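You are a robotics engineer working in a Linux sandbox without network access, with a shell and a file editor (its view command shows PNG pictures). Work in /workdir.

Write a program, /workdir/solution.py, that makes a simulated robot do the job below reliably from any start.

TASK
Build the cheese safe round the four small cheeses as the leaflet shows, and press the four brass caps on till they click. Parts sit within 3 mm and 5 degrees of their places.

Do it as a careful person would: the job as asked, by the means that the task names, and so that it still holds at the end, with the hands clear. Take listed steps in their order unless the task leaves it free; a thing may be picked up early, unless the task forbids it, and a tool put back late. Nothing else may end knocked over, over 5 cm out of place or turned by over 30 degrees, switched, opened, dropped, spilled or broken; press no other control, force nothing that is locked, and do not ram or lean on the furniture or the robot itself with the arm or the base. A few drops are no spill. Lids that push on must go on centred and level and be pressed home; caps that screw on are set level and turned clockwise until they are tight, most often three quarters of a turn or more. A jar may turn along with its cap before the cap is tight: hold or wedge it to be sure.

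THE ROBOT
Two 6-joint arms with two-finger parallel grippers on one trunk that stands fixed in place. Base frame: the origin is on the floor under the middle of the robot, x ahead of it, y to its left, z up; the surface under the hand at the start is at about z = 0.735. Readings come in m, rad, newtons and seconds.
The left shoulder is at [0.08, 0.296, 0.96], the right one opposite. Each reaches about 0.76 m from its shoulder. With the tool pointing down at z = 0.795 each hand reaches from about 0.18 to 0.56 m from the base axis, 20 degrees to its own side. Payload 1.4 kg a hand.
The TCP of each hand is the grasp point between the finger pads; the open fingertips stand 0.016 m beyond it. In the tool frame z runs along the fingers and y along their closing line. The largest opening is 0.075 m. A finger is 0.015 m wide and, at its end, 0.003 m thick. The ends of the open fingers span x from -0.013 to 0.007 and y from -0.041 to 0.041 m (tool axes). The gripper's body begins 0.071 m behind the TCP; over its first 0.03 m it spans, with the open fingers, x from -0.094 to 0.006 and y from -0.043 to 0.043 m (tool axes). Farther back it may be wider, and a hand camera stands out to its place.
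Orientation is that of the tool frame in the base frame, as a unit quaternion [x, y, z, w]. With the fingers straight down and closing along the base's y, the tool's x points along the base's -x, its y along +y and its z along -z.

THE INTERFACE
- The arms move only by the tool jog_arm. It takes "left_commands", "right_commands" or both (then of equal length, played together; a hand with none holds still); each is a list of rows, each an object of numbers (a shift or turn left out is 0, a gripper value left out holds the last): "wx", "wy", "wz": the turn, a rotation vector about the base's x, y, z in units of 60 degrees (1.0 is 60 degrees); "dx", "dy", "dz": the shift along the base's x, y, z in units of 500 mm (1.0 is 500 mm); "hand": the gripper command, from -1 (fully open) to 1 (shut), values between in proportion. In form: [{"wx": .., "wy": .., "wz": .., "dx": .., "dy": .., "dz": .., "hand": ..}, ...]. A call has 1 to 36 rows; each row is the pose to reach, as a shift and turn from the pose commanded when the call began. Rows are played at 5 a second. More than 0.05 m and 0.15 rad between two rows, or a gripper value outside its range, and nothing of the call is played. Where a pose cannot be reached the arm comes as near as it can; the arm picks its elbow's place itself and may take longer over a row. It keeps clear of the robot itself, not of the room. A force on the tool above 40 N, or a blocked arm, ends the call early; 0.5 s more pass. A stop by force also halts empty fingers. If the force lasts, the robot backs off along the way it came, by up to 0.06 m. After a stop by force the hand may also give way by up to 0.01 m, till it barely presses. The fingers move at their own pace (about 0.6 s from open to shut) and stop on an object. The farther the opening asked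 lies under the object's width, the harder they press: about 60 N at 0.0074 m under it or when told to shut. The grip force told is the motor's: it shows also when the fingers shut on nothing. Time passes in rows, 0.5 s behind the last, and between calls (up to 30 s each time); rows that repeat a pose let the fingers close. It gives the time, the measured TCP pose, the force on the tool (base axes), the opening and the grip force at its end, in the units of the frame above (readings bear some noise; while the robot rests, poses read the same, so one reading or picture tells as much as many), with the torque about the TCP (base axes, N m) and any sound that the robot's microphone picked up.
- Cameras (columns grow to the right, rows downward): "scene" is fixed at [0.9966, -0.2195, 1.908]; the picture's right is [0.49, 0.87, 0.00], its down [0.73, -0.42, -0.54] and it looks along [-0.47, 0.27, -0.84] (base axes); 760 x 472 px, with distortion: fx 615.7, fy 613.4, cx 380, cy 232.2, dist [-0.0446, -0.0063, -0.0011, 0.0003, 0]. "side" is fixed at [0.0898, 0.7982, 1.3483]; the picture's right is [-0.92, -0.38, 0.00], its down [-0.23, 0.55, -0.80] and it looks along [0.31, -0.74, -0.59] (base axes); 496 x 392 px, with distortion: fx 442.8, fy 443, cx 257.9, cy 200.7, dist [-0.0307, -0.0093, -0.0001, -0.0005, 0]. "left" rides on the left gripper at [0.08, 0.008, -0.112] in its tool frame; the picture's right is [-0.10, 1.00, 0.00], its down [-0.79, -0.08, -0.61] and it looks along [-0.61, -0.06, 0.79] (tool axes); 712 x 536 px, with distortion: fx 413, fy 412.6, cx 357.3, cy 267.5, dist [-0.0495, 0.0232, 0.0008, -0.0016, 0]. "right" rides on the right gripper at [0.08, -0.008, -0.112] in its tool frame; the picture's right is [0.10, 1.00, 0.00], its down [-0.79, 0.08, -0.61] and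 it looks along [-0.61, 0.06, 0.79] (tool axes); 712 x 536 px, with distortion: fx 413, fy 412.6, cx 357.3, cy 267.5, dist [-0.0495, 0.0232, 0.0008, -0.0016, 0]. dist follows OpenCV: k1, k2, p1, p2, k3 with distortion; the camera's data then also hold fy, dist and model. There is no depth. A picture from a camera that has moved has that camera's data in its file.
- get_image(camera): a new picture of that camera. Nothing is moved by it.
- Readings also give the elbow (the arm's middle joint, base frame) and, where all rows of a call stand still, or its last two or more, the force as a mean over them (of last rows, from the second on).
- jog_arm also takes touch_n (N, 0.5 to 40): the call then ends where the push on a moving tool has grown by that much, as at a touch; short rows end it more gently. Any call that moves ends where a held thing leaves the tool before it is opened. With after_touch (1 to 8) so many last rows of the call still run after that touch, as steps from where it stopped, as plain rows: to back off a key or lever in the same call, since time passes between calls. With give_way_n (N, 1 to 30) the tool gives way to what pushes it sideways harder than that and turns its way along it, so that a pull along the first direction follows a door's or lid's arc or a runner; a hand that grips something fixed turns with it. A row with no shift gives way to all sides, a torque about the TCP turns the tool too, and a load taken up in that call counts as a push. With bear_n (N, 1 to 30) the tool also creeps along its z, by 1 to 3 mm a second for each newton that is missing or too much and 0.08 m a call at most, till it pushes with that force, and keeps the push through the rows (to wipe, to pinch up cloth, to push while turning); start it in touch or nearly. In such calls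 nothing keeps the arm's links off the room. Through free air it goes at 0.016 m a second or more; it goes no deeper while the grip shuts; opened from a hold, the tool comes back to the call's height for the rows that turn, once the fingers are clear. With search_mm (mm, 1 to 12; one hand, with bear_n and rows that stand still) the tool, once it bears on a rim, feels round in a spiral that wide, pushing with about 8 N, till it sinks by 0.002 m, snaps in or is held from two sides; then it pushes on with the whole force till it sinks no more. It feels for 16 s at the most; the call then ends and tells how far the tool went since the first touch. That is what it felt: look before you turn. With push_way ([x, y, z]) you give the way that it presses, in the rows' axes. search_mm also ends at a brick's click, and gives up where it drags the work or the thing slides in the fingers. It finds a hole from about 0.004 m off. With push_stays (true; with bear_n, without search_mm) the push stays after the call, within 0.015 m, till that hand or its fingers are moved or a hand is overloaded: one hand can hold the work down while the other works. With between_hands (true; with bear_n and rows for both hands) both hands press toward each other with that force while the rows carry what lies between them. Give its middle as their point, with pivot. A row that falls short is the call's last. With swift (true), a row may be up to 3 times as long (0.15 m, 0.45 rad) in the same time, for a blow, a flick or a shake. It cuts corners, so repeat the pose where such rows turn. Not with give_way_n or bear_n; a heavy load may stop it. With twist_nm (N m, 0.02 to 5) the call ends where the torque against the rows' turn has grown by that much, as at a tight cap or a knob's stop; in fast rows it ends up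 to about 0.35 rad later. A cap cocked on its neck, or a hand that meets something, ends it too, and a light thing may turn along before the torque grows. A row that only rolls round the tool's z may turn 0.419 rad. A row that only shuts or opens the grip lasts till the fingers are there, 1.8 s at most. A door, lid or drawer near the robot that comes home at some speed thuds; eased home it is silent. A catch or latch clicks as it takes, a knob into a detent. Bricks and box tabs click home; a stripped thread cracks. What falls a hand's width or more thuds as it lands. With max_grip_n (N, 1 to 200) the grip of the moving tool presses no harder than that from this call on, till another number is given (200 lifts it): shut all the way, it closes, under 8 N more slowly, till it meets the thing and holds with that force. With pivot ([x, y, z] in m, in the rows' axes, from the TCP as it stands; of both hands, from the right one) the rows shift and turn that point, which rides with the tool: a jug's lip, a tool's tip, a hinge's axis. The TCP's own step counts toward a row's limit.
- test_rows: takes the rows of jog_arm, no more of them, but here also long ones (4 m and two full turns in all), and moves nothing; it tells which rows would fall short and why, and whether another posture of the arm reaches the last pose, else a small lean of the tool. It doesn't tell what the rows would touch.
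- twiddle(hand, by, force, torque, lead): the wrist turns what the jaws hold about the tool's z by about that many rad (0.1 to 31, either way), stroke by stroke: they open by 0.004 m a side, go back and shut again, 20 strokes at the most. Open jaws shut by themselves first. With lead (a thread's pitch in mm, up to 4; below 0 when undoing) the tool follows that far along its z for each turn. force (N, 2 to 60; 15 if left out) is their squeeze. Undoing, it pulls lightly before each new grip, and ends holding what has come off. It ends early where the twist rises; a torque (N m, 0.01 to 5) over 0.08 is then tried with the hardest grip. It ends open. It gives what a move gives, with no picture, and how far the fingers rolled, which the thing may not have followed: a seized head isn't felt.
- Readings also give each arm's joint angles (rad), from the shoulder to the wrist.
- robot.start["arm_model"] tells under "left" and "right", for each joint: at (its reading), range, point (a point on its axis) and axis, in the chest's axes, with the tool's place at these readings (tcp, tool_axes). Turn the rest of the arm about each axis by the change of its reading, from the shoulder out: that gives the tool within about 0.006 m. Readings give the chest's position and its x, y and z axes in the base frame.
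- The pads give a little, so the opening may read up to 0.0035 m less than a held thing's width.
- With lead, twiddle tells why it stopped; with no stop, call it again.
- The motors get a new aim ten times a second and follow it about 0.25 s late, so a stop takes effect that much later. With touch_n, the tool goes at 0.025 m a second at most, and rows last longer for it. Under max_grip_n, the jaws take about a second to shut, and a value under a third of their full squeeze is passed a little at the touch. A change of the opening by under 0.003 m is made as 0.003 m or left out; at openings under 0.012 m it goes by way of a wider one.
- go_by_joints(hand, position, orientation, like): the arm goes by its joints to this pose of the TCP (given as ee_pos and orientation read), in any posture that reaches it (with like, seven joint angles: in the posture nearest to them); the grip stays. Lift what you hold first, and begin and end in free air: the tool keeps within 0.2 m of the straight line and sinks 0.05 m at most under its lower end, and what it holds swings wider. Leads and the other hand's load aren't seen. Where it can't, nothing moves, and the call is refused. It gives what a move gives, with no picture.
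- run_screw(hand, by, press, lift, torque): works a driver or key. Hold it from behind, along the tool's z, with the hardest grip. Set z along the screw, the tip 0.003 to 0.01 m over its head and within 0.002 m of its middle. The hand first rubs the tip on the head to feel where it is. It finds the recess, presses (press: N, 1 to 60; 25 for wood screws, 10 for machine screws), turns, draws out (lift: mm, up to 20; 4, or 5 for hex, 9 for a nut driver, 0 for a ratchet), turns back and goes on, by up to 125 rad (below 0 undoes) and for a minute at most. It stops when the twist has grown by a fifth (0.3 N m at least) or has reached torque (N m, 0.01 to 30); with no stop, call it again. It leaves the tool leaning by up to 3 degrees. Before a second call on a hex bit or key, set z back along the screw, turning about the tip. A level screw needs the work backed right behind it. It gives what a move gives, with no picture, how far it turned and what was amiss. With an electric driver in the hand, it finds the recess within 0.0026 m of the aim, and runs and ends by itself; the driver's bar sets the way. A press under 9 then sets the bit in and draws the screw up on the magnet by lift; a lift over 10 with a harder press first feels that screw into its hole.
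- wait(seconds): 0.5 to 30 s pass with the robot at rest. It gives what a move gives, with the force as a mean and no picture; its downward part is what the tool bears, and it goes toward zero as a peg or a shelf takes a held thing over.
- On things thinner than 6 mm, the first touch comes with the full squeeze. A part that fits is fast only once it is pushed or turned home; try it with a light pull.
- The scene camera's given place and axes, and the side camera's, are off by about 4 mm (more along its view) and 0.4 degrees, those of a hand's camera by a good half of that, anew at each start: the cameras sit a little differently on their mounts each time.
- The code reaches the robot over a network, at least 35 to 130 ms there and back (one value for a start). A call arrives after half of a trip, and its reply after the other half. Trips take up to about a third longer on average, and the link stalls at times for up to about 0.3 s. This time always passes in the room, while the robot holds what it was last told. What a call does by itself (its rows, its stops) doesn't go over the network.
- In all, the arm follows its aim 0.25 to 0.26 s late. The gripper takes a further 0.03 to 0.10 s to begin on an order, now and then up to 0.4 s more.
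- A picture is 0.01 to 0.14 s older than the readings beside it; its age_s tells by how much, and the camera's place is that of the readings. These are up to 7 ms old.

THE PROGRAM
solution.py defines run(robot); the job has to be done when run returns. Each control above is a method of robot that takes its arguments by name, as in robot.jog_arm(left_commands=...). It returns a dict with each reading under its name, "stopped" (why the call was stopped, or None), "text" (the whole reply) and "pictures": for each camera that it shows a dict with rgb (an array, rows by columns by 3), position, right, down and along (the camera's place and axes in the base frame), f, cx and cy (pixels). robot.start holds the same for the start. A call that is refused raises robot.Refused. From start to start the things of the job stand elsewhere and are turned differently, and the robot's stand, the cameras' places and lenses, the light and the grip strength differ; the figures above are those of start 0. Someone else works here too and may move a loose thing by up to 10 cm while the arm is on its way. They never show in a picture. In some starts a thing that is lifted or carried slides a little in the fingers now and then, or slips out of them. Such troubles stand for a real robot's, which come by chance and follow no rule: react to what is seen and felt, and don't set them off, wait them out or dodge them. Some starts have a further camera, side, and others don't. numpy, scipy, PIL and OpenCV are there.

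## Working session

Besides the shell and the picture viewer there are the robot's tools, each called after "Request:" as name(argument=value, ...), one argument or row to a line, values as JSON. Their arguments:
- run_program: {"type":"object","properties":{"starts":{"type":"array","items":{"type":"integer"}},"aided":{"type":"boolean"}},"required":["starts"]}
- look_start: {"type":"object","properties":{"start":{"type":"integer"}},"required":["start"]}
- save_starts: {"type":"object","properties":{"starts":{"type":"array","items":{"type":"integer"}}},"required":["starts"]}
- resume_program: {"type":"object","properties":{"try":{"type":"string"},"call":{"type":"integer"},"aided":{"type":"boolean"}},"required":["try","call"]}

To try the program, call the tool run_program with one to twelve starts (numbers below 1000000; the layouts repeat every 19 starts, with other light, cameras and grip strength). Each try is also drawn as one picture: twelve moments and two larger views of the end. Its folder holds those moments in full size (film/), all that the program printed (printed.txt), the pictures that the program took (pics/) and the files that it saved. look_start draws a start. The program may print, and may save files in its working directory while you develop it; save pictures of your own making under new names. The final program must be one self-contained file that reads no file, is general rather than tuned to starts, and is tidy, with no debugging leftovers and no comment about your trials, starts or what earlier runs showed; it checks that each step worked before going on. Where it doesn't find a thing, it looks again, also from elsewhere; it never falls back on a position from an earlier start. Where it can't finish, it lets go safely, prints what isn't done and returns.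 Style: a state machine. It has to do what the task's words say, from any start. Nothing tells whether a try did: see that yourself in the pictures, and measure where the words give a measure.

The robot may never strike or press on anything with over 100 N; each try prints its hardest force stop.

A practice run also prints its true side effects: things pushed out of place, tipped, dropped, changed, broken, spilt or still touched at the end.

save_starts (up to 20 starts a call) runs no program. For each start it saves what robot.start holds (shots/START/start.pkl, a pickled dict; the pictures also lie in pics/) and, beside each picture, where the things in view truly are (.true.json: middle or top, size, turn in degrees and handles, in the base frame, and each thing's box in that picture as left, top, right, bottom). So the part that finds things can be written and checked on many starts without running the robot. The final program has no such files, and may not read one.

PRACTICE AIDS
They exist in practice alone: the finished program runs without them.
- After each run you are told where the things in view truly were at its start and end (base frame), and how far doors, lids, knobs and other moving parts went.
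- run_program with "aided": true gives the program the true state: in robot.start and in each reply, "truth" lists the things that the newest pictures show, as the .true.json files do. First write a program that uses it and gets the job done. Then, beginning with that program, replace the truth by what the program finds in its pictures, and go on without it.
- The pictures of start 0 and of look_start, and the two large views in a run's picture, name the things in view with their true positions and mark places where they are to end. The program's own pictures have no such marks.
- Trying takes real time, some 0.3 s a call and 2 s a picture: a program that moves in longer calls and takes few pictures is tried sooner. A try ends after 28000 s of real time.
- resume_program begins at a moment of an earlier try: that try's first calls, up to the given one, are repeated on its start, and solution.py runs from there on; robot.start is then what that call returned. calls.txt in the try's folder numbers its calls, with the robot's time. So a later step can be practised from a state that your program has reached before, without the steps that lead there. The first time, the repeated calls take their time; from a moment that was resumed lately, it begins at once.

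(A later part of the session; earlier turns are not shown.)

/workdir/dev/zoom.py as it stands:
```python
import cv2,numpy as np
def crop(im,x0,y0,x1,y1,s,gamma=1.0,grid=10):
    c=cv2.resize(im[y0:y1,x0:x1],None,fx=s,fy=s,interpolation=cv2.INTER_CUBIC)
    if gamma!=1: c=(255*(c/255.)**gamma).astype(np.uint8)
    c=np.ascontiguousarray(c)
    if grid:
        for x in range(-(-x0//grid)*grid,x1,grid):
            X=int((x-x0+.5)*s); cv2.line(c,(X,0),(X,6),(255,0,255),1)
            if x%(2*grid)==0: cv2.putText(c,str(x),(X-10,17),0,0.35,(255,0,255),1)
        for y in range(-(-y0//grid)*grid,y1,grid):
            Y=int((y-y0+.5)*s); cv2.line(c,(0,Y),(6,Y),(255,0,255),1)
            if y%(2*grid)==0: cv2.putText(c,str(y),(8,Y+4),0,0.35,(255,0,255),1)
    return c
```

```bash
cd /workdir && cat src/30_camera.py src/40_fit.py src/50_belief.py
```

```text
# ---------------------------------------------------------------- pictures

class Picture:
    """One picture with its lens, and the cue maps in which the parts' edges are sought."""

    def __init__(self, camera, data):
        self.camera = camera
        self.rgb = np.asarray(data["rgb"], np.float32)
        self.focal = np.array([data["f"], data.get("fy", data["f"])])
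        self.centre = np.array([data["cx"], data["cy"]]) - 0.5
        self.dist = np.asarray(data.get("dist", np.zeros(5)), float)
        self.size = np.array(self.rgb.shape[1::-1])
        u, _, v = np.linalg.svd(np.array([data["right"], data["down"], data["along"]]).T)
        self.given = pose(u @ v, data["position"])
        self.maps = {}

    def project(self, P):
        xy = P[..., :2] / np.maximum(P[..., 2:], 1e-3)
        x, y = xy[..., 0], xy[..., 1]
        k1, k2, p1, p2 = self.dist[:4]
        r = np.minimum(x * x + y * y, 1.6)
        gain = 1 + r * (k1 + k2 * r)
        bent = np.stack([x * gain + 2 * p1 * x * y + p2 * (r + 2 * x * x),
                         y * gain + 2 * p2 * x * y + p1 * (r + 2 * y * y)], -1)
        return bent * self.focal + self.centre

    def rays(self, uv):
        K = np.array([[self.focal[0], 0, self.centre[0]], [0, self.focal[1], self.centre[1]], [0, 0, 1]])
        xy = cv2.undistortPoints(np.asarray(uv, float).reshape(-1, 1, 2), K, self.dist).reshape(-1, 2)
        return np.c_[xy, np.ones(len(xy))]

    def shows(self, P, border=4):
        uv = self.project(P)
        return (P[..., 2] > 0.02) & np.all((uv > border) & (uv < self.size - 1 - border), -1)

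    def cues(self, blur):
        """Maps in which a part stands out by about one from what is round it."""
        if blur not in self.maps:
            if blur == 0:
                r, g, b = cv2.split(np.log(cv2.GaussianBlur(self.rgb, (0, 0), 0.7) + 12))
                light = (r + g + b) / 3
                self.maps[0] = np.stack([b / 0.45, (g - r) / 0.3, light / 0.25,
                                         (0.3 * r + 0.7 * g - b) / 0.35, -light / 0.5, light / 0.2])
            else:
                self.maps[blur] = np.stack([cv2.GaussianBlur(m, (0, 0), blur) for m in self.cues(0)])
        return self.maps[blur]


def pick(image, uv):
    uv = uv.astype(np.float32)
    return cv2.remap(image, uv[..., 0], uv[..., 1], cv2.INTER_LINEAR, borderMode=cv2.BORDER_REPLICATE)


def contrast(maps, cue, inside, outside):
    """How well the cue maps step down from the inside points to the outside ones; edges run along axis 1."""
    step = np.zeros(inside.shape[:2], np.float32)
    for c in np.unique(cue):
        own = cue == c
        d = pick(maps[c], inside[:, own]) - pick(maps[c], outside[:, own])
        step[:, own] = np.abs(d) * 0.7 if c == ANY else d
    return np.clip(step, -0.4, 1)


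# ---------------------------------------------------------------- fitting a shape to a picture

class Outline:
    """Edge samples of a shape at a pose T in the camera's axes, as they fall in the picture."""

    def __init__(self, picture, edges, T):
        self.edges, self.cue = edges, edges[:, CUE].astype(int)
        P = apply(T, edges[:, AT])
        self.uv = picture.project(P)
        along = unit(picture.project(P + 1e-4 * edges[:, ALONG] @ T[:3, :3].T) - self.uv)
        normal = np.c_[-along[:, 1], along[:, 0]]
        inward = picture.project(P + 1e-4 * edges[:, INWARD] @ T[:3, :3].T) - self.uv
        self.normal = normal * np.where((normal * inward).sum(1) < 0, -1, 1)[:, None]
        n = self.normal * picture.focal / P[:, 2:]
        pull = np.c_[n, -(n * P[:, :2]).sum(1) / P[:, 2]] @ T[:3, :3]
        self.slope = np.c_[pull, np.cross(edges[:, AT], pull)]      # pixels along the normal per change of pose


def search_pose(picture, edges, T, cov, rng):
    """Coarse to fine random search for the pose, among those that cov allows, whose edges show best."""
    edges = edges[::max(1, len(edges) // 130)]
    outline = Outline(picture, edges, T)
    root = np.linalg.cholesky(cov + np.eye(6) * 1e-14)
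    slope = outline.slope @ root
    gram = slope.T @ slope / len(slope)
    reach = np.sqrt(np.trace(gram))
    if reach < 1.2:
        return T
    levels = [w for w in (12, 8, 5, 3, 2, 1.5) if w <= max(1.5, 0.6 * reach)]
    z = np.vstack([np.zeros((1, 6)), rng.normal(size=(int(np.clip(120 * reach, 300, 1800)), 6)) * 1.25])
    for width in levels + [1.5]:
        d = z @ root.T
        R = T[:3, :3] @ Rotation.from_rotvec(d[:, 3:]).as_matrix()
        P = edges[:, AT] @ R.transpose(0, 2, 1) + apply(T, d[:, :3])[:, None]
        uv = picture.project(P.astype(np.float32))
        step = contrast(picture.cues(width / 2 if width > 2 else 0), outline.cue,
                        uv + outline.normal * width, uv - outline.normal * width)
        step[np.any((uv < 1) | (uv > picture.size - 2), -1)] = 0.15
        order = np.argsort(0.006 * (z ** 2).sum(1) - step.mean(1))
        best = z[order[:24]]
        jitter = np.linalg.cholesky(np.linalg.inv(gram * (3.0 / width) ** 2 + np.eye(6) * 3))
        z = np.vstack([best, np.repeat(best, 18, 0) + rng.normal(size=(24 * 18, 6)) @ jitter.T])
    return T @ step_pose(root @ best[0])


def find_edges(picture, outline, reach):
    """For each sample: the distance to the likeliest edge along its normal, and how clear that edge is."""
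    s = np.arange(-np.ceil(reach) - 2, np.ceil(reach) + 2.1, 0.5)
    path = outline.uv + s[:, None, None] * outline.normal
    beside = np.c_[-outline.normal[:, 1], outline.normal[:, 0]]
    colour = sum(pick(picture.rgb, path + beside * k) for k in (-1.0, 0.0, 1.0)) / 3
    change = np.linalg.norm(colour[3:] + colour[2:-1] - colour[1:-2] - colour[:-3], axis=2) / 2
    middle, s = (path[1:-2] + path[2:-1]) / 2, (s[1:-2] + s[2:-1]) / 2
    clear = contrast(picture.cues(0), outline.cue, middle + 1.5 * outline.normal, middle - 1.5 * outline.normal)
    clear = np.where(outline.cue == ANY, np.maximum(clear, np.minimum(change / 25, 0.7)), clear)
    peak = np.zeros(change.shape, bool)
    peak[1:-1] = (change[1:-1] >= change[2:]) & (change[1:-1] > change[:-2]) & (change[1:-1] > 3)
    merit = peak * np.maximum(clear, 0) * np.sqrt(np.minimum(change, 30)) * np.exp(-(s[:, None] / reach) ** 2)
    k, i = np.clip(merit.argmax(0), 1, len(s) - 2), np.arange(len(outline.uv))
    a, b, c = change[k - 1, i], change[k, i], change[k + 1, i]
    offset = s[k] + 0.5 * np.clip(0.5 * (a - c) / np.minimum(a - 2 * b + c, -1e-6), -1, 1)
    return offset, np.where(merit[k, i] > 0, np.clip((clear[k, i] - 0.1) / 0.5, 0, 1), 0)


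class Fit:
    """What a picture tells of a pose: information and evidence about its change from the expected one."""

    def __init__(self, picture, visible, expected, cov, rng, noise=0.35):
        self.T, self.share, self.count, self.surprise = expected, 0.0, 0, 0.0
        edges = visible(expected)
        if len(edges) < 8:
            return
        T = search_pose(picture, edges, expected, cov, rng)
        prior = np.linalg.inv(cov + np.eye(6) * 1e-14)
        for turn, reach in enumerate((3.5, 2.5, 2.0, 1.5)):
            if turn < 2:
                edges = visible(T)
                if len(edges) < 8:
                    return
            outline = Outline(picture, edges, T)
            offset, clear = find_edges(picture, outline, reach)
            now = pose_step(inv(expected) @ T)
            wanted = offset + outline.slope @ now
            for _ in range(4):
                miss = wanted - outline.slope @ now
                weight = clear / (1 + (miss / (0.4 * reach)) ** 2) ** 2
                weight /= noise ** 2 * (3 + weight.sum() / 25)       # neighbouring samples share their errors
                self.information = outline.slope.T @ (outline.slope * weight[:, None])
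                self.evidence = outline.slope.T @ (wanted * weight)
                now = np.linalg.solve(prior + self.information, self.evidence)
            T = expected @ step_pose(now)
        self.T, self.edges = T, edges
        self.miss = wanted - outline.slope @ now
        self.found = (clear > 0.3) & (np.abs(self.miss) < 1.0)
        self.count, self.share = len(edges), self.found.mean()
        self.surprise = now @ prior @ now



# ---------------------------------------------------------------- where things are, and how surely

class Belief:
    """One Kalman filter over the arms' errors, the cameras' errors and the poses of all things."""

    def __init__(self):
        self.cov, self.nodes = np.zeros((0, 0)), []

    def add(self, node, cov):
        node.block = slice(len(self.cov), len(self.cov) + len(cov))
        self.cov = np.pad(self.cov, (0, len(cov)))
        self.cov[node.block, node.block] = cov
        self.nodes.append(node)

    def relative(self, origin, node):
        """A node's pose in the axes of another (None for the room's), and how that varies with the state."""
        T, J = node.locate()
        if origin is None:
            return T, J
        A, K = origin.locate()
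        T = inv(A) @ T
        return T, J - adjoint(inv(T)) @ K

    def doubt(self, origin, node):
        J = self.relative(origin, node)[1]
        return J @ self.cov @ J.T

    def learn(self, origin, node, information, evidence):
        """Takes in a measurement of a node's pose, given as a change from what relative() tells."""
        T, J = self.relative(origin, node)
        shared = self.cov @ J.T
        prior = J @ shared
        mix = np.linalg.inv(np.eye(6) + information @ prior)
        wanted = T @ step_pose(prior @ mix @ evidence)
        self.correct(shared @ mix @ evidence)
        rest = pose_step(inv(self.relative(origin, node)[0]) @ wanted)
        self.correct(shared @ mix @ information @ rest)
        self.cov -= shared @ mix @ information @ shared.T
        self.cov = (self.cov + self.cov.T) / 2

    def correct(self, change):
        for node in self.nodes:
            node.correct(change[node.block])

    def rewrite(self, block, J, noise):
        """Replaces some states by J times the old state, plus noise."""
        rows = J @ self.cov
        own = rows @ J.T + noise
        self.cov[block], self.cov[:, block] = rows, rows.T
        self.cov[block, block] = own


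class Frame:
    """A pose that rides on a parent, or stands in the room."""

    def __init__(self, belief, T, cov, parent=None):
        self.belief, self.local, self.parent = belief, T, parent
        belief.add(self, cov)

    @property
    def T(self):
        return self.local if self.parent is None else self.parent.T @ self.local

    def locate(self):
        T, J = (np.eye(4), np.zeros((6, len(self.belief.cov)))) if self.parent is None else self.parent.locate()
        J = adjoint(inv(self.local)) @ J
        J[:, self.block] += np.eye(6)
        return T @ self.local, J

    def correct(self, change):
        self.local = self.local @ step_pose(change)

    def loosen(self, cov):
        self.belief.cov[self.block, self.block] += cov

    def reset(self, T, cov, parent=None):
        self.local, self.parent = T, parent
        self.belief.rewrite(self.block, np.zeros((6, len(self.belief.cov))), cov)

    def hand_to(self, parent):
        """From now on it rides on another parent."""
        self.local, J = self.belief.relative(parent, self)
        self.parent = parent
        self.belief.rewrite(self.block, J, 0)


# ---------------------------------------------------------------- an arm's chain
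# Joints: swing, shoulder, elbow, wrist pitch, wrist yaw and roll, all zero with the arm straight up.

UPPER_ARM, FOREARM, WRIST, BEND = 0.264, 0.25225, 0.074, 0.2402
WRIST_TO_TCP = shift(0.044, 0, 0.16635)
JOINT_AXES = (2, 1, 1, 1, 0, 2)
LOWEST = np.array([-2.5, -1.5359, 0.0349, -1.5359, -1.5359, -2.0595])
HIGHEST = np.array([2.5, 2.0595, 3.0543, 1.5359, 1.5359, 2.0595])
WEIGHTS = ((1, 0.13, 1.2), (2, 0.12, 1.0), (3, 0.04, 0.45), (4, 0.03, 0.4), (5, 0.08, 0.6))   # link, reach, kg


class Chain:
    """An arm's links: as its motors report them, and as they truly lie, which is learnt from pictures."""

    LINKS, SAG, PLAY, SLOP = slice(0, 36), slice(36, 40), 40, slice(41, 47)
    SLOP_SIZE = np.array([0.07, 0.07, 0.09, 0.1, 0.1, 0.1]) * DEG

    def __init__(self, belief, side, q):
        self.belief, self.q, self.slack = belief, q, 0.0
        self.root = np.array([0.06, 0.3 if side == "left" else -0.3, 0.96])
        self.drawn = [shift(*self.root), shift(0.02, 0, 0), pose(ry(-BEND), (0, 0, UPPER_ARM)),
                      pose(ry(BEND), (0, 0, FOREARM)), shift(0, 0, WRIST), np.eye(4)]
        self.errors = np.zeros(47)
        self.errors[self.PLAY] = 0.17 * DEG
        links = np.tile(np.r_[[1.5 * MM] * 3, [0.2 * DEG] * 3], (6, 1))
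        links[np.arange(6), 3 + np.array(JOINT_AXES)] = 2.2 * DEG
        belief.add(self, np.diag(np.r_[links.ravel(), np.array([0.12, 0.15, 0.35, 0.3]) * DEG, 0.06 * DEG, self.SLOP_SIZE] ** 2))
        self.correct(0)

    def correct(self, change):
        self.errors += change
        self.built = [D @ step_pose(e) for D, e in zip(self.drawn, self.errors[self.LINKS].reshape(6, 6))]

    @staticmethod
    def unfold(links, q):
        frames = [np.eye(4)]
        for j, link in enumerate(links):
            frames.append(frames[-1] @ link @ pose(turn_about(JOINT_AXES[j], q[..., j])))
        return frames[1:] + [frames[-1] @ WRIST_TO_TCP]

    def reported(self, q):
        """The tool's pose as the robot reads and takes it."""
        return self.unfold(self.drawn, q)[-1]

    def strain(self, q):
        """The torques that the arm's weight puts on shoulder, elbow and wrist."""
        F = self.unfold(self.drawn, q)
        moments = [(k, kg * 9.81, F[k][..., :3, 3] + reach * F[k][..., :3, 2]) for k, reach, kg in WEIGHTS]
        return np.stack([sum(w * (np.cross(UP, p - F[j][..., :3, 3]) * F[j][..., :3, JOINT_AXES[j]]).sum(-1)
                             for k, w, p in moments if k >= j) for j in range(1, 5)], -1)

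    def frames(self, q):
        """Where the links and, last, the tool truly lie at these joint readings."""
        true = q + self.errors[self.SLOP]
        true[..., 0] += self.slack * self.errors[self.PLAY]
        true[..., 1:5] += self.errors[self.SAG] * self.strain(q)
        return self.unfold(self.built, true)

    @property
    def T(self):
        return self.frames(self.q)[-1]

    def locate(self):
        F = self.frames(self.q)
        back, own = inv(F[-1]), np.zeros((6, len(self.errors)))
        for j in range(6):
            own[:, 6 * j:6 * j + 6] = adjoint(back @ (F[j - 1] if j else np.eye(4)) @ self.built[j])
        joints = own[:, np.arange(6) * 6 + 3 + JOINT_AXES]
        own[:, self.SAG], own[:, self.PLAY], own[:, self.SLOP] = joints[:, 1:5] * self.strain(self.q), joints[:, 0] * self.slack, joints
        J = np.zeros((6, len(self.belief.cov)))
        J[:, self.block] = own
        return F[-1], J

    def slack_at(self, swing):
        """The swing joint has play: the arm trails its motor, from -1 to 1 times that play."""
        return np.clip(self.slack - (swing - self.q[0]) / max(self.errors[self.PLAY], 0.03 * DEG), -1, 1)

    def advance(self, q, travel=0.0):
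        """The joints now read q; what was learnt about their slop fades with the way they have gone."""
        way = np.abs(q - self.q) + travel
        keep = np.exp(-(way + 0.3 * way.max()) / (np.array([1, 8, 8, 8, 8, 1]) * DEG + 4 * DEG))
        block = slice(self.block.start + self.SLOP.start, self.block.stop)
        J = np.zeros((6, len(self.belief.cov)))
        J[:, block] = np.diag(keep)
        self.belief.rewrite(block, J, np.diag(self.SLOP_SIZE ** 2 * (1 - keep ** 2)))
        self.errors[self.SLOP] *= keep
        self.slack, self.q = self.slack_at(q[0]), q

    def joints_for_reported(self, T):
        """Joint readings for reported tool poses; out of reach, those of the stretched arm."""
        W = (T @ inv(WRIST_TO_TCP))[..., :3, 3] - self.root
        swing = heading(W)
        M = rz(-swing) @ T[..., :3, :3]
        yaw, pitch = -np.arcsin(np.clip(M[..., 1, 2], -1, 1)), np.arctan2(M[..., 0, 2], M[..., 2, 2]) % (2 * np.pi)
        N = rx(-yaw) @ ry(-pitch) @ M
        out, up = np.hypot(W[..., 0], W[..., 1]) - 0.02 - WRIST * np.sin(pitch), W[..., 2] - WRIST * np.cos(pitch)
        fold = np.arccos(np.clip((out ** 2 + up ** 2 - UPPER_ARM ** 2 - FOREARM ** 2) / (2 * UPPER_ARM * FOREARM), -1, 1))
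        shoulder = np.arctan2(out, up) - np.arctan2(FOREARM * np.sin(fold), UPPER_ARM + FOREARM * np.cos(fold))
        return np.stack([swing, shoulder, fold + BEND, pitch - shoulder - fold - BEND, yaw, heading(N[..., 0])], -1)

    def joints_for(self, T, rounds=4):
        """Joint readings that truly bring the tool to T, and how many rad are to spare (below 0: out of reach)."""
        ideal = self.joints_for_reported(T)
        q = ideal.copy()
        for _ in range(rounds):
            q = q + wrap(ideal - self.joints_for_reported(self.frames(q)[-1]))
        spare = np.minimum(q - LOWEST, HIGHEST - q).min(-1)
        straight = np.minimum(q[..., 2], ideal[..., 2]) - BEND - 0.15
        return q, np.minimum(np.minimum(spare, straight), 1.35 - np.abs(q[..., 4]))
```

```bash
cd /workdir && cat src/60_arm.py src/70_cell.py dev/rig.py dev/load.py dev/truth.py
```

```text
# ---------------------------------------------------------------- moving an arm

class Trouble(Exception):
    """A step did not go as it should."""


DOWN = np.diag([-1.0, 1.0, -1.0])


def tool_pose(p, head=0.0, tilt=0.0):
    """The tool at p, its back towards the heading head, and its fingers tilted that way from straight down."""
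    return pose(rz(head) @ ry(-tilt) @ DOWN, p)


class Arm(Chain):
    def __init__(self, cell, side):
        self.cell, self.side, self.held = cell, side, None
        self.signs = np.array([1, 1, 1, 1, 1, 1]) if side == "right" else np.array([-1, 1, 1, 1, -1, -1])
        super().__init__(cell.belief, side, self.joint_reading(cell.robot.start))
        self.read(cell.robot.start)
        self.aim, self.aim_known = self.reported(self.q), False

    def joint_reading(self, reply):
        return (np.array(reply[self.side + "_joint angles"])[[0, 1, 3, 4, 5, 6]] - [0, 0, 0, 0, np.pi / 2, 0]) * self.signs

    def read(self, reply, travel=0.0):
        """Takes in a reply; joint angles and tool pose are noisy each in its way, so both are used."""
        q = self.joint_reading(reply)
        F = self.unfold(self.drawn, q)
        told = pose(Rotation.from_quat(reply[self.side + "_orientation"]).as_matrix(), reply[self.side + "_ee_pos"])
        J = np.array([adjoint(inv(F[-1]) @ F[j])[:, 3 + JOINT_AXES[j]] for j in range(6)]).T
        noise = spread(0.15, 0.045) / (0.04 * DEG) ** 2
        self.advance(q + J.T @ np.linalg.solve(J @ J.T + noise, pose_step(inv(F[-1]) @ told)), travel)
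        self.opening, self.squeeze = reply[self.side + "_opening"], reply[self.side + "_grasp_force"]
        self.force = np.array(reply.get(self.side + "_mean force") or reply[self.side + "_wrist_force"])

    def play(self, aims, opening=None, **options):
        """Sends reported tool poses as rows. Returns why the call was stopped, if it was."""
        for first in range(0, len(aims), 36):
            part = aims[first:first + 36]
            steps = [np.r_[(T[:3, 3] - self.aim[:3, 3]) / 0.5, rotvec(T[:3, :3] @ self.aim[:3, :3].T) / (60 * DEG)] for T in part]
            rows = [dict(zip(("dx", "dy", "dz", "wx", "wy", "wz"), map(float, s))) for s in steps]
            for row in rows if opening is not None else ():
                row["hand"] = float(np.clip(1 - 2 * opening / WIDEST, -1, 1))
            reply = self.cell.robot.jog_arm(**{self.side + "_commands": rows}, **options)
            self.cell.take(reply)
            self.aim = part[-1]
            if reply["stopped"] or "bear_n" in options or "give_way_n" in options:
                self.aim, self.aim_known = self.reported(self.q), False
            if reply["stopped"]:
                return reply["stopped"]
        return None

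    def set_aim(self):
        """In free air: makes the commanded pose a known one again."""
        T = self.reported(self.q)
        self.cell.take(self.cell.robot.go_by_joints(hand=self.side, position=T[:3, 3].tolist(),
                                                    orientation=Rotation.from_matrix(T[:3, :3]).as_quat().tolist()))
        self.aim, self.aim_known = T, True

    def grip(self, opening, force=200):
        self.play([self.aim] * 2, opening, max_grip_n=force)

    # -- room to move

    def balls(self, F, opening, held=True):
        """Hand, arm and load as balls, for link frames F."""
        parts = [placed(F[-1], hand_balls(round(opening / MM))), self.limb_balls(F)]
        if held and self.held:
            parts.append(placed(F[-1] @ self.held.local, self.held.shape.balls))
        return np.concatenate(parts, -2)

    @staticmethod
    def limb_balls(F):
        spots = [(1, 0.13, 0.05), (1, 0.2, 0.05), (2, 0, 0.058), (2, 0.06, 0.046), (2, 0.12, 0.044), (2, 0.18, 0.044),
                 (3, 0, 0.046), (3, 0.04, 0.044), (4, 0, 0.044)]
        return np.concatenate([placed(F[k], np.array([[0, 0, z, r]])) for k, z, r in spots], -2)

    def bulk(self, F):
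        """A few large balls round the arm, to keep the two arms apart."""
        hand = np.array([(0, 0, -5, 30), (-25, 0, -40, 45), (-44, 30, -70, 52), (-44, -30, -70, 52), (-44, 0, -130, 42),
                         (30, 0, -118, 25), (80, 0, -114, 28)]) * MM
        parts = [placed(F[-1], hand), self.limb_balls(F)]
        if self.held:
            parts.append(placed(F[-1] @ self.held.local, self.held.shape.balls[::9] + (0, 0, 0, 0.01)))
        return np.concatenate(parts, -2)

    def room(self, q, opening=None, held=True, ignore=(), far=0.04):
        """The least gap to everything else, for each row of joint readings."""
        F = self.frames(q)
        balls = self.balls(F, self.opening if opening is None else opening, held)
        gap = clearance(balls, self.cell.obstacles(ignore), far)
        gap = np.minimum(gap, (balls[..., 2] - balls[..., 3]).min(1) - TABLE)
        if self.other not in ignore:
            mine, others = self.bulk(F), self.other.bulk(self.other.frames(self.other.q))
            apart_by = np.linalg.norm(mine[:, :, None, :3] - others[:, :3], axis=-1) - mine[..., 3:] - others[:, 3]
            gap = np.minimum(gap, apart_by.min((1, 2)))
        return np.minimum(gap, self.room_to_self(F))

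    def room_to_self(self, F):
        """Keeps the hand off the trunk, the shelf and its own upper arm."""
        hand = self.bulk(F)[:, :7]
        trunk = hand[..., 0] - hand[..., 3] - 0.125
        shoulder = np.linalg.norm(hand[..., :3] - self.root, axis=-1) - hand[..., 3] - 0.08
        return np.minimum(trunk, shoulder).min(1)

    # -- paths

    def stride(self, a, b):
        """About how far the hand goes between two postures."""
        return (np.abs(a - b) * [0.5, 0.5, 0.4, 0.25, 0.2, 0.12]).sum(-1)

    def path_to(self, goal, margin=0.022):
        """Corners of a path in joint space that keeps the margin, or nearly as much as its ends have."""
        ends = np.array([self.q, goal])
        spots, gaps = self.frames(ends)[-1][:, :3, 3], self.room(ends)

        def free(q):
            away = np.linalg.norm(self.frames(q)[-1][:, None, :3, 3] - spots, axis=-1)
            return self.room(q) > np.minimum((gaps - 0.002 + 0.25 * np.maximum(away - 0.01, 0)).min(1), margin)

        def joined(a, b):
            line = np.linspace(a, b, int(self.stride(a, b) / 0.015) + 3)[1:-1]
            return free(line[len(line) // 8::max(1, len(line) // 4)]).all() and free(line).all()

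        if joined(*ends):
            return [goal]
        rng, trees = self.cell.rng, ([[self.q]], [[goal]])
        for width in (0.15, 0.25, 0.35, 0.5, 0.5, 0.7):
            share = rng.uniform(-0.1, 1.1, (150, 1))
            via = self.q + share * (goal - self.q) + rng.normal(size=(150, 6)) * width * [0.6, 1, 1, 1, 0.6, 0.6]
            via = np.clip(via, np.maximum(LOWEST + 0.08, [-9, -9, 0.45, -9, -1.3, -9]), np.minimum(HIGHEST - 0.08, [9, 9, 9, 9, 1.3, 9]))
            via = via[free(via)]
            for q in via[np.argsort(self.stride(via, self.q) + self.stride(via, goal))][:25]:
                ways = []
                for tree in trees:
                    near = [tree[0]] + sorted(tree[1:], key=lambda way: self.stride(way[-1], q))[:2]
                    ways.append(next((way for way in near if joined(way[-1], q)), None))
                    if ways[-1]:
                        tree.append(ways[-1] + [q])
                if all(ways):
                    return ways[0][1:] + [q] + ways[1][::-1]
        raise Trouble("no free path")

    def travel(self, goal):
        """Goes round everything to a posture."""
        if not self.aim_known and self.room(self.q[None])[0] > 0.012:
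            self.set_aim()
        start, aims = self.joints_for_reported(self.aim), []
        for corner in self.path_to(goal):
            T = self.reported(np.linspace(start, corner, 12))
            steps = np.array([apart(A, B) for A, B in zip(T, T[1:])]).max(0) * 11
            rows = int(1.35 * max(steps[0] / 0.044, steps[1] / 0.135, np.abs(corner - start).max() / 0.17)) + 2
            t = np.linspace(0, 1, rows + 1)[1:, None]
            aims += list(self.reported(start + (corner - start) * (0.3 * t + 0.7 * t * t * (3 - 2 * t))))
            start = corner
        stopped = self.play(aims)
        if stopped:
            raise Trouble("stopped on the way: " + stopped)

    def line(self, T, step=0.015, **options):
        """Takes the tool straight to a true pose."""
        q = self.joints_for(T)[0]
        goal = self.reported(q)
        way, turn = apart(self.aim, goal)
        rows = int(max(way / step, turn / 0.06)) + 1
        return self.play([between(self.aim, goal, k / rows) for k in range(1, rows + 1)], **options)


# ---------------------------------------------------------------- the table as the robot knows it

class Thing(Frame):
    def __init__(self, belief, kind):
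        super().__init__(belief, np.eye(4), spread(1, 1))
        self.kind, self.shape, self.known, self.home = kind, SHAPES[kind], False, False


class Cell:
    """The robot, its cameras and the things before it."""

    def __init__(self, robot):
        self.robot, self.belief, self.rng = robot, Belief(), np.random.default_rng(0)
        self.arms = {side: Arm(self, side) for side in SIDES}
        self.left, self.right = self.arms.values()
        self.left.other, self.right.other = self.right, self.left
        self.cameras, self.things = {}, []
        for name, data in robot.start["pictures"].items():
            if name in SIDES:
                self.cameras[name] = Frame(self.belief, MOUNTS[name], spread(np.array([1.3, 1.3, 3]), 0.22), self.arms[name])
            else:
                self.cameras[name] = Frame(self.belief, Picture(name, data).given, spread(np.array([4, 4, 8]), 0.4))

    def take(self, reply):
        self.reply = reply
        for arm in self.arms.values():
            arm.read(reply)

    def known(self, *kinds):
        return [t for t in self.things if t.known and (not kinds or t.kind in kinds)]

    def obstacles(self, ignore=()):
        return [(t.T, t.shape) for t in self.known() if t not in ignore and not isinstance(t.parent, Arm)]

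    def snap(self, camera):
        return Picture(camera, self.robot.get_image(camera=camera)["pictures"][camera])

    def blockers(self, but=None):
        """All that may hide a thing from a camera: (pose, shape) pairs."""
        found = [(t.T, t.shape) for t in self.known() if t is not but]
        for arm in self.arms.values():
            F = arm.frames(arm.q)
            found += [(F[-1], hand_shape(round(arm.opening / MM)))] + [(F[k], shape) for k, shape in LIMBS]
        return found

    def sight(self, picture, camera_pose, shape, blockers):
        """A function that tells which edges of a shape the picture shows, at a pose in the camera's axes."""
        others = [(inv(T) @ camera_pose, other) for T, other in blockers]

        def visible(T):
            E = shape.seen_from(inv(T)[:3, 3])
            P = apply(T, E[:, AT])
            shown = picture.shows(P)
            return E[shown][~hidden(others, P[shown])]
        return visible

    def see_fingers(self, picture):
        """Learns from the fingers' outline how a hand's camera sits on it."""
        arm, camera = self.arms[picture.camera], self.cameras[picture.camera]
        edges = hand_shape(round(arm.opening / MM, 1)).edges
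        fit = Fit(picture, lambda T: edges, inv(camera.local), self.belief.doubt(camera, arm), self.rng)
        if fit.share > 0.6:
            self.belief.learn(camera, arm, fit.information * 0.5, fit.evidence * 0.5)
        return fit

    def match(self, picture, thing, extra=0):
        camera = self.cameras[picture.camera]
        visible = self.sight(picture, camera.T, thing.shape, self.blockers(thing))
        return Fit(picture, visible, self.belief.relative(camera, thing)[0], self.belief.doubt(camera, thing) + extra, self.rng)

    def see(self, picture, thing):
        """Learns what the picture shows of a thing. True: seen; False: not where it should be; None: out of sight."""
        fit = self.match(picture, thing)
        if fit.count < 14:
            return None
        if fit.share < 0.5 or fit.surprise > 40:
            return False
        self.belief.learn(self.cameras[picture.camera], thing, fit.information, fit.evidence)
        return True
# development rig: loads the sources, adds logging and truth helpers
exec(open('/workdir/dev/load.py').read()); exec(open('/workdir/dev/truth.py').read())
U=np.array([1e3]*3+[1/DEG]*3)
np.set_printoptions(precision=2,suppress=True,linewidth=220)
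_log=open('log.txt','w')
def log(*a): print(*a,file=_log,flush=True)
def seed_from_truth(cell):
    for t in cell.robot.start['truth']:
        k,T=true_pose(t)
        if k:
            th=Thing(cell.belief,k); tilt=0.05 if k in('base','roof','rack') else 1.0 if t['tilt']==0 else 12
            th.reset(T,spread(np.array([.5,.5,.3]),np.array([tilt,tilt,.01 if k in('cheese','cap') else .5]))); th.known=True; cell.things.append(th)
_n=[0]
def look(cell,cam,things,tag='',save=True):
    pic=cell.snap(cam); im=cv2.resize(pic.rgb.astype(np.uint8),None,fx=1.5,fy=1.5,interpolation=cv2.INTER_CUBIC); out=[]
    for t in things:
        f=cell.match(pic,t); c=cell.cameras[cam]
        if f.count>=14:
            d=pose_step(inv(cell.belief.relative(c,t)[0])@f.T)*U
            out.append('%s n%d s%.2f x%.0f d%s'%(t.kind,f.count,f.share,f.surprise,d)); drawfit(pic,f,im,1.5)
            if f.share>.5 and f.surprise<60: cell.belief.learn(c,t,f.information,f.evidence)
    _n[0]+=1; log('look',_n[0],cam,tag,*['\n    '+o for o in out])
    if save: cv2.imwrite('look%03d.jpg'%_n[0],im[:,:,::-1])
    return pic
import glob,sys,pickle,os,json,time
sys.path.insert(0,'/workdir/dev')
for _f in sorted(glob.glob('/workdir/src/*.py')):
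    exec(compile(open(_f).read(),_f,'exec'))
from sheet import sheet
from zoom import crop
np.set_printoptions(precision=3,suppress=True,linewidth=200)
def dots(im,uv,col,s=1,r=1):
    for u in uv:
        if abs(u).max()<3000: cv2.circle(im,tuple((((u+.5)*s-.5)*16).astype(int)),int(r*16),col,-1,cv2.LINE_AA,4)
    return im
def drawfit(pic,f,im=None,s=1):
    if im is None: im=cv2.resize(pic.rgb.astype(np.uint8),None,fx=s,fy=s,interpolation=cv2.INTER_CUBIC)
    if f.count:
        uv=pic.project(apply(f.T,f.edges[:,AT])); dots(im,uv[f.found],(0,255,0),s); dots(im,uv[~f.found],(255,0,0),s)
    return im
def things_of(s):
    out=[]
    for f in sorted(glob.glob(f'/workdir/shots/{s}/pics/*.true.json')):
        for t in json.load(open(f))['things']:
            if not any(t['name']==u['name'] and t['centre']==u['centre'] for u in out): out.append(t)
    return out
def true_pose(t):
    k=[k for k in SHAPES if k in t['name']]
    if not k: return None,None
    k=k[0]; h=t['size'][2]/2
    R=rz(np.radians(t['yaw']))@ry(np.radians(t['tilt']) if (t['tilt']>60 or k=='cap') else 0)
    return k,pose(R,t['centre'])@shift(0,0,-h)
def layout(s):
    D={k:[] for k in SHAPES}
    for t in things_of(s):
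        k,T=true_pose(t)
        if k: D[k].append(T)
    return D
```

View /workdir/start0/pics/000_scene.png

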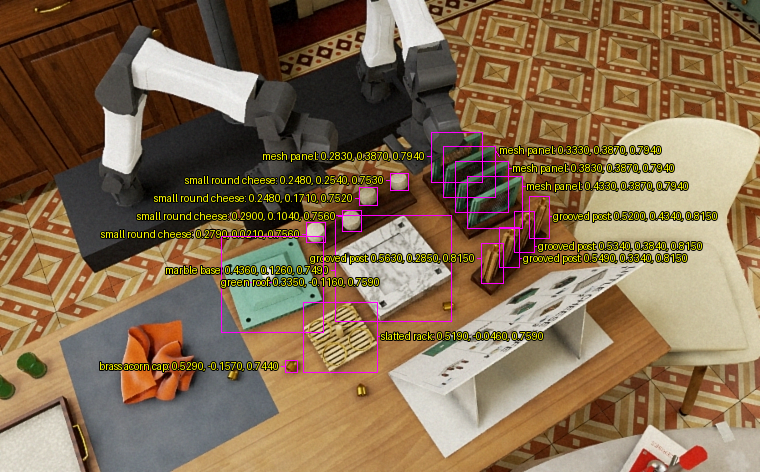

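```bash
cd /workdir && cat solution.py dev/feas.py; ls runs v; cat shots/0/pics/*scene*.true.json | head -c 3000
```

```text
exec(open('/workdir/dev/rig.py').read())
def run(robot):
    cell=Cell(robot); seed_from_truth(cell); L,R=cell.left,cell.right; rng=np.random.default_rng(3); D=[]
    R.travel(R.joints_for(tool_pose([0.25,-0.4,0.99],-.3))[0])
    pt=np.array([0,0,.06])
    def go(qs,tag):
        L.play(list(L.reported(np.array(qs)))); D.append(dict(tag=tag,cmd=qs[-1],q=L.q.copy(),want=want,r=dict(cell.reply)))
        return (apply(L.reported(L.q),pt)-apply(L.reported(want),pt))*1e3
    for T in (tool_pose([.46,.1,.87],0,.15),tool_pose([.36,.15,.9],-.2,0),tool_pose([.52,.05,.93],-.6,.7)):
        q0=L.joints_for(T)[0]; L.travel(q0)
        for trial in range(3):
            for name in ('int','dith','short','ff'):
                want=q0+rng.normal(size=6)*.5*DEG; out=[]; cmd=want.copy(); 
                for k in range(4):
                    if name=='int':
                        if k: cmd=cmd+(want-L.q)*.8
                        e=go([cmd]*2,name)
                    if name=='dith':
                        if k: cmd=cmd+(want-L.q)*.4
                        e=go([cmd+a*DEG*np.array([.6,1.2,-1.2,1,1,1]) for a in(.6,-.55,.5,-.45,.4,-.35,.3,-.25,.2,-.15,0)],name)
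                    if name=='short':
                        if k: cmd=cmd+(want-L.q)*.4
                        e=go([cmd+a*DEG*np.array([.6,1.2,-1.2,1,1,1]) for a in(.6,-.5,.4,-.3,.2,0)],name)
                    if name=='ff':
                        d=want-L.q; cmd=np.where(abs(d)>.1*DEG,want+np.sign(d)*np.array([.15,.4,.2,.2,.2,.2])*DEG,L.q)
                        e=go([cmd]*2,name)
                    out.append(e)
                log(name,*out)
    pickle.dump(D,open('D.pkl','wb'))
exec(open('/workdir/dev/load.py').read()); exec(open('/workdir/dev/truth.py').read())
DOWN=np.diag([-1.,1,-1]); b=Belief(); CH={s:Chain(b,s,np.zeros(6)) for s in SIDES}
def G(p,head,tilt): return pose(rz(head)@ry(-tilt*DEG)@DOWN,np.array(p)*MM)
def ok(side,Ts,op,obs):
    sp=CH[side].joints_for(Ts,0)[1]; good=sp>0.04
    c=np.full(len(Ts),-1.)
    if good.any():
        B=placed(Ts[good],hand_balls(op)); c[good]=np.minimum(clearance(B,obs,.01),(B[...,2]-B[...,3]).min(1)-TABLE)
    return good&(c>0.002)
def study(D,B):
    out=[]
    fixed=[(B,SHAPES['base'])]; posts=[B@shift(*(c*SOCKET*MM),(BASE_TOP-SHOULDER)*MM) for c in CORNERS]
    tl=np.arange(-30,91,5); 
    gs=[(k,t,h) for k in range(4) for t in tl for h in (112,95,75,55)]; Gs=np.array([G((0,0,h),k*np.pi/2,t) for k,t,h in gs])
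    for P in posts:
        r=''
        for side in SIDES:
            obs=fixed+[(p,SHAPES['post']) for p in posts if p is not P and p[0,3]>P[0,3]+.05]
            m=ok(side,P@Gs,36,obs)&ok(side,moved(P@Gs,UP*.035),22,obs)
            r+='%3s'%(min([abs(gs[i][1]) for i in np.where(m)[0]],default='-'))+('/' if side=='left' else '')
        out.append(r)
    out.append('| pick')
    for P in D['post']:
        m=ok('left',P@Gs,36,[(p,SHAPES[k]) for k in D for p in D[k] if p is not P])&(CH['left'].joints_for(moved(P@Gs,UP*.04),0)[1]>.04)
        out.append('%2s'%min([abs(gs[i][1]) for i in np.where(m)[0]],default='-'))
    out.append('| panels')
    gs=[(k,t,x) for k in (0,2) for t in tl for x in (0,-20,20,-40,40)]; Gs=np.array([G((x,0,103),k*np.pi/2,t) for k,t,x in gs])
    for k in range(4):
        P=B@pose(rz(k*np.pi/2))@pose(rz(np.pi/2),(SOCKET*MM,0,BASE_TOP*MM)); r=''
        for side in SIDES:
            obs=fixed+[(p,SHAPES['post']) for p in posts]
            m=ok(side,moved(P@Gs,UP*.02),20,obs)&ok(side,moved(P@Gs,UP*.118),12,obs)
            m2=m&ok(side,moved(P@Gs,UP*.14),12,obs)
            r+='%3s'%(min([abs(gs[i][1]) for i in np.where(m)[0]],default='-'))+('*' if m.any() and not m2.any() else ' ')+('/' if side=='left' else '')
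        out.append(r)
    return ' '.join(out)
if __name__=='__main__':
  for s in range(19):
    D=layout(s); B=D['base'][0]; B=pose(rz(wrap(heading(B[:3,0]),np.pi/2)),B[:3,3])
    print('%2d %.3f %6.3f %3d'%(s,B[0,3],B[1,3],np.degrees(heading(B[:3,0]))),study(D,B))
runs:
002_start7
003_start0
004_start0
005_start0
005_start1
005_start10
006_start0
007_start0
009_start0
010_start0
010_start1

v:
a.png
b.png
c.png
d.png
leaf.png
mean.png
mean_left.png
mean_right.png
scenes0.png
scenes1.png
scenes2.png
sides.png
{"time_s": 0.0, "things": [{"name": "marble base", "centre": [0.436, 0.126, 0.749], "size": [0.18, 0.18, 0.028], "yaw": -87.0, "tilt": 0, "foot_top_z": [0.735, 0.763], "box": [335, 215, 451, 321]}, {"name": "grooved post", "centre": [0.52, 0.434, 0.815], "size": [0.022, 0.022, 0.148], "yaw": -74.0, "tilt": 0, "foot_top_z": [0.741, 0.889], "box": [529, 196, 549, 238]}, {"name": "grooved post", "centre": [0.534, 0.384, 0.815], "size": [0.022, 0.022, 0.148], "yaw": -74.0, "tilt": 0, "foot_top_z": [0.741, 0.889], "box": [514, 211, 534, 252]}, {"name": "grooved post", "centre": [0.549, 0.334, 0.815], "size": [0.022, 0.022, 0.148], "yaw": -74.0, "tilt": 0, "foot_top_z": [0.741, 0.889], "box": [499, 227, 519, 267]}, {"name": "grooved post", "centre": [0.563, 0.285, 0.815], "size": [0.022, 0.022, 0.148], "yaw": -74.0, "tilt": 0, "foot_top_z": [0.741, 0.889], "box": [481, 243, 503, 283]}, {"name": "slatted rack", "centre": [0.519, -0.046, 0.759], "size": [0.111, 0.111, 0.049], "yaw": 92.0, "tilt": 0, "foot_top_z": [0.735, 0.784], "box": [303, 302, 377, 372]}, {"name": "small round cheese", "centre": [0.248, 0.254, 0.753], "size": [0.041, 0.04, 0.026], "yaw": -24.0, "tilt": 19, "foot_top_z": [0.732, 0.774], "box": [390, 173, 408, 190]}, {"name": "small round cheese", "centre":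 [0.248, 0.171, 0.752], "size": [0.041, 0.04, 0.026], "yaw": 14.0, "tilt": 17, "foot_top_z": [0.733, 0.772], "box": [359, 187, 377, 205]}, {"name": "small round cheese", "centre": [0.29, 0.104, 0.756], "size": [0.041, 0.04, 0.026], "yaw": 52.0, "tilt": 0, "foot_top_z": [0.743, 0.769], "box": [342, 210, 361, 231]}, {"name": "small round cheese", "centre": [0.279, 0.021, 0.756], "size": [0.041, 0.04, 0.026], "yaw": 78.0, "tilt": 0, "foot_top_z": [0.743, 0.769], "box": [306, 222, 325, 242]}, {"name": "mesh panel", "centre": [0.283, 0.387, 0.794], "size": [0.127, 0.012, 0.109], "yaw": -90.0, "tilt": 0, "foot_top_z": [0.74, 0.849], "box": [431, 132, 482, 182]}, {"name": "mesh panel", "centre": [0.333, 0.387, 0.794], "size": [0.127, 0.012, 0.109], "yaw": -90.0, "tilt": 0, "foot_top_z": [0.74, 0.849], "box": [443, 146, 495, 197]}, {"name": "mesh panel", "centre": [0.383, 0.387, 0.794], "size": [0.127, 0.012, 0.109], "yaw": -90.0, "tilt": 0, "foot_top_z": [0.74, 0.849], "box": [455, 161, 508, 212]}, {"name": "mesh panel", "centre": [0.433, 0.387, 0.794], "size": [0.127, 0.012, 0.109], "yaw": -90.0, "tilt": 0, "foot_top_z": [0.74, 0.849], "box": [467, 176, 522, 228]}, {"name": "green roof", "centre": [0.335, -0.116, 0.759], "size": [0.172, 0.172, 0.049], "yaw": -97.0, "tilt": 0, "foot_top_z": [0.735, 0.784], "box": [221, 236, 323, 332]}, {"name": "brass acorn cap", "centre": [0.529, -0.157, 0.744], "size": [0.018, 0.018, 0.024], "yaw": 120.0, "tilt": 90, "foot_top_z": [0.735, 0.753], "box": [285, 360, 297, 372]}]}
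```

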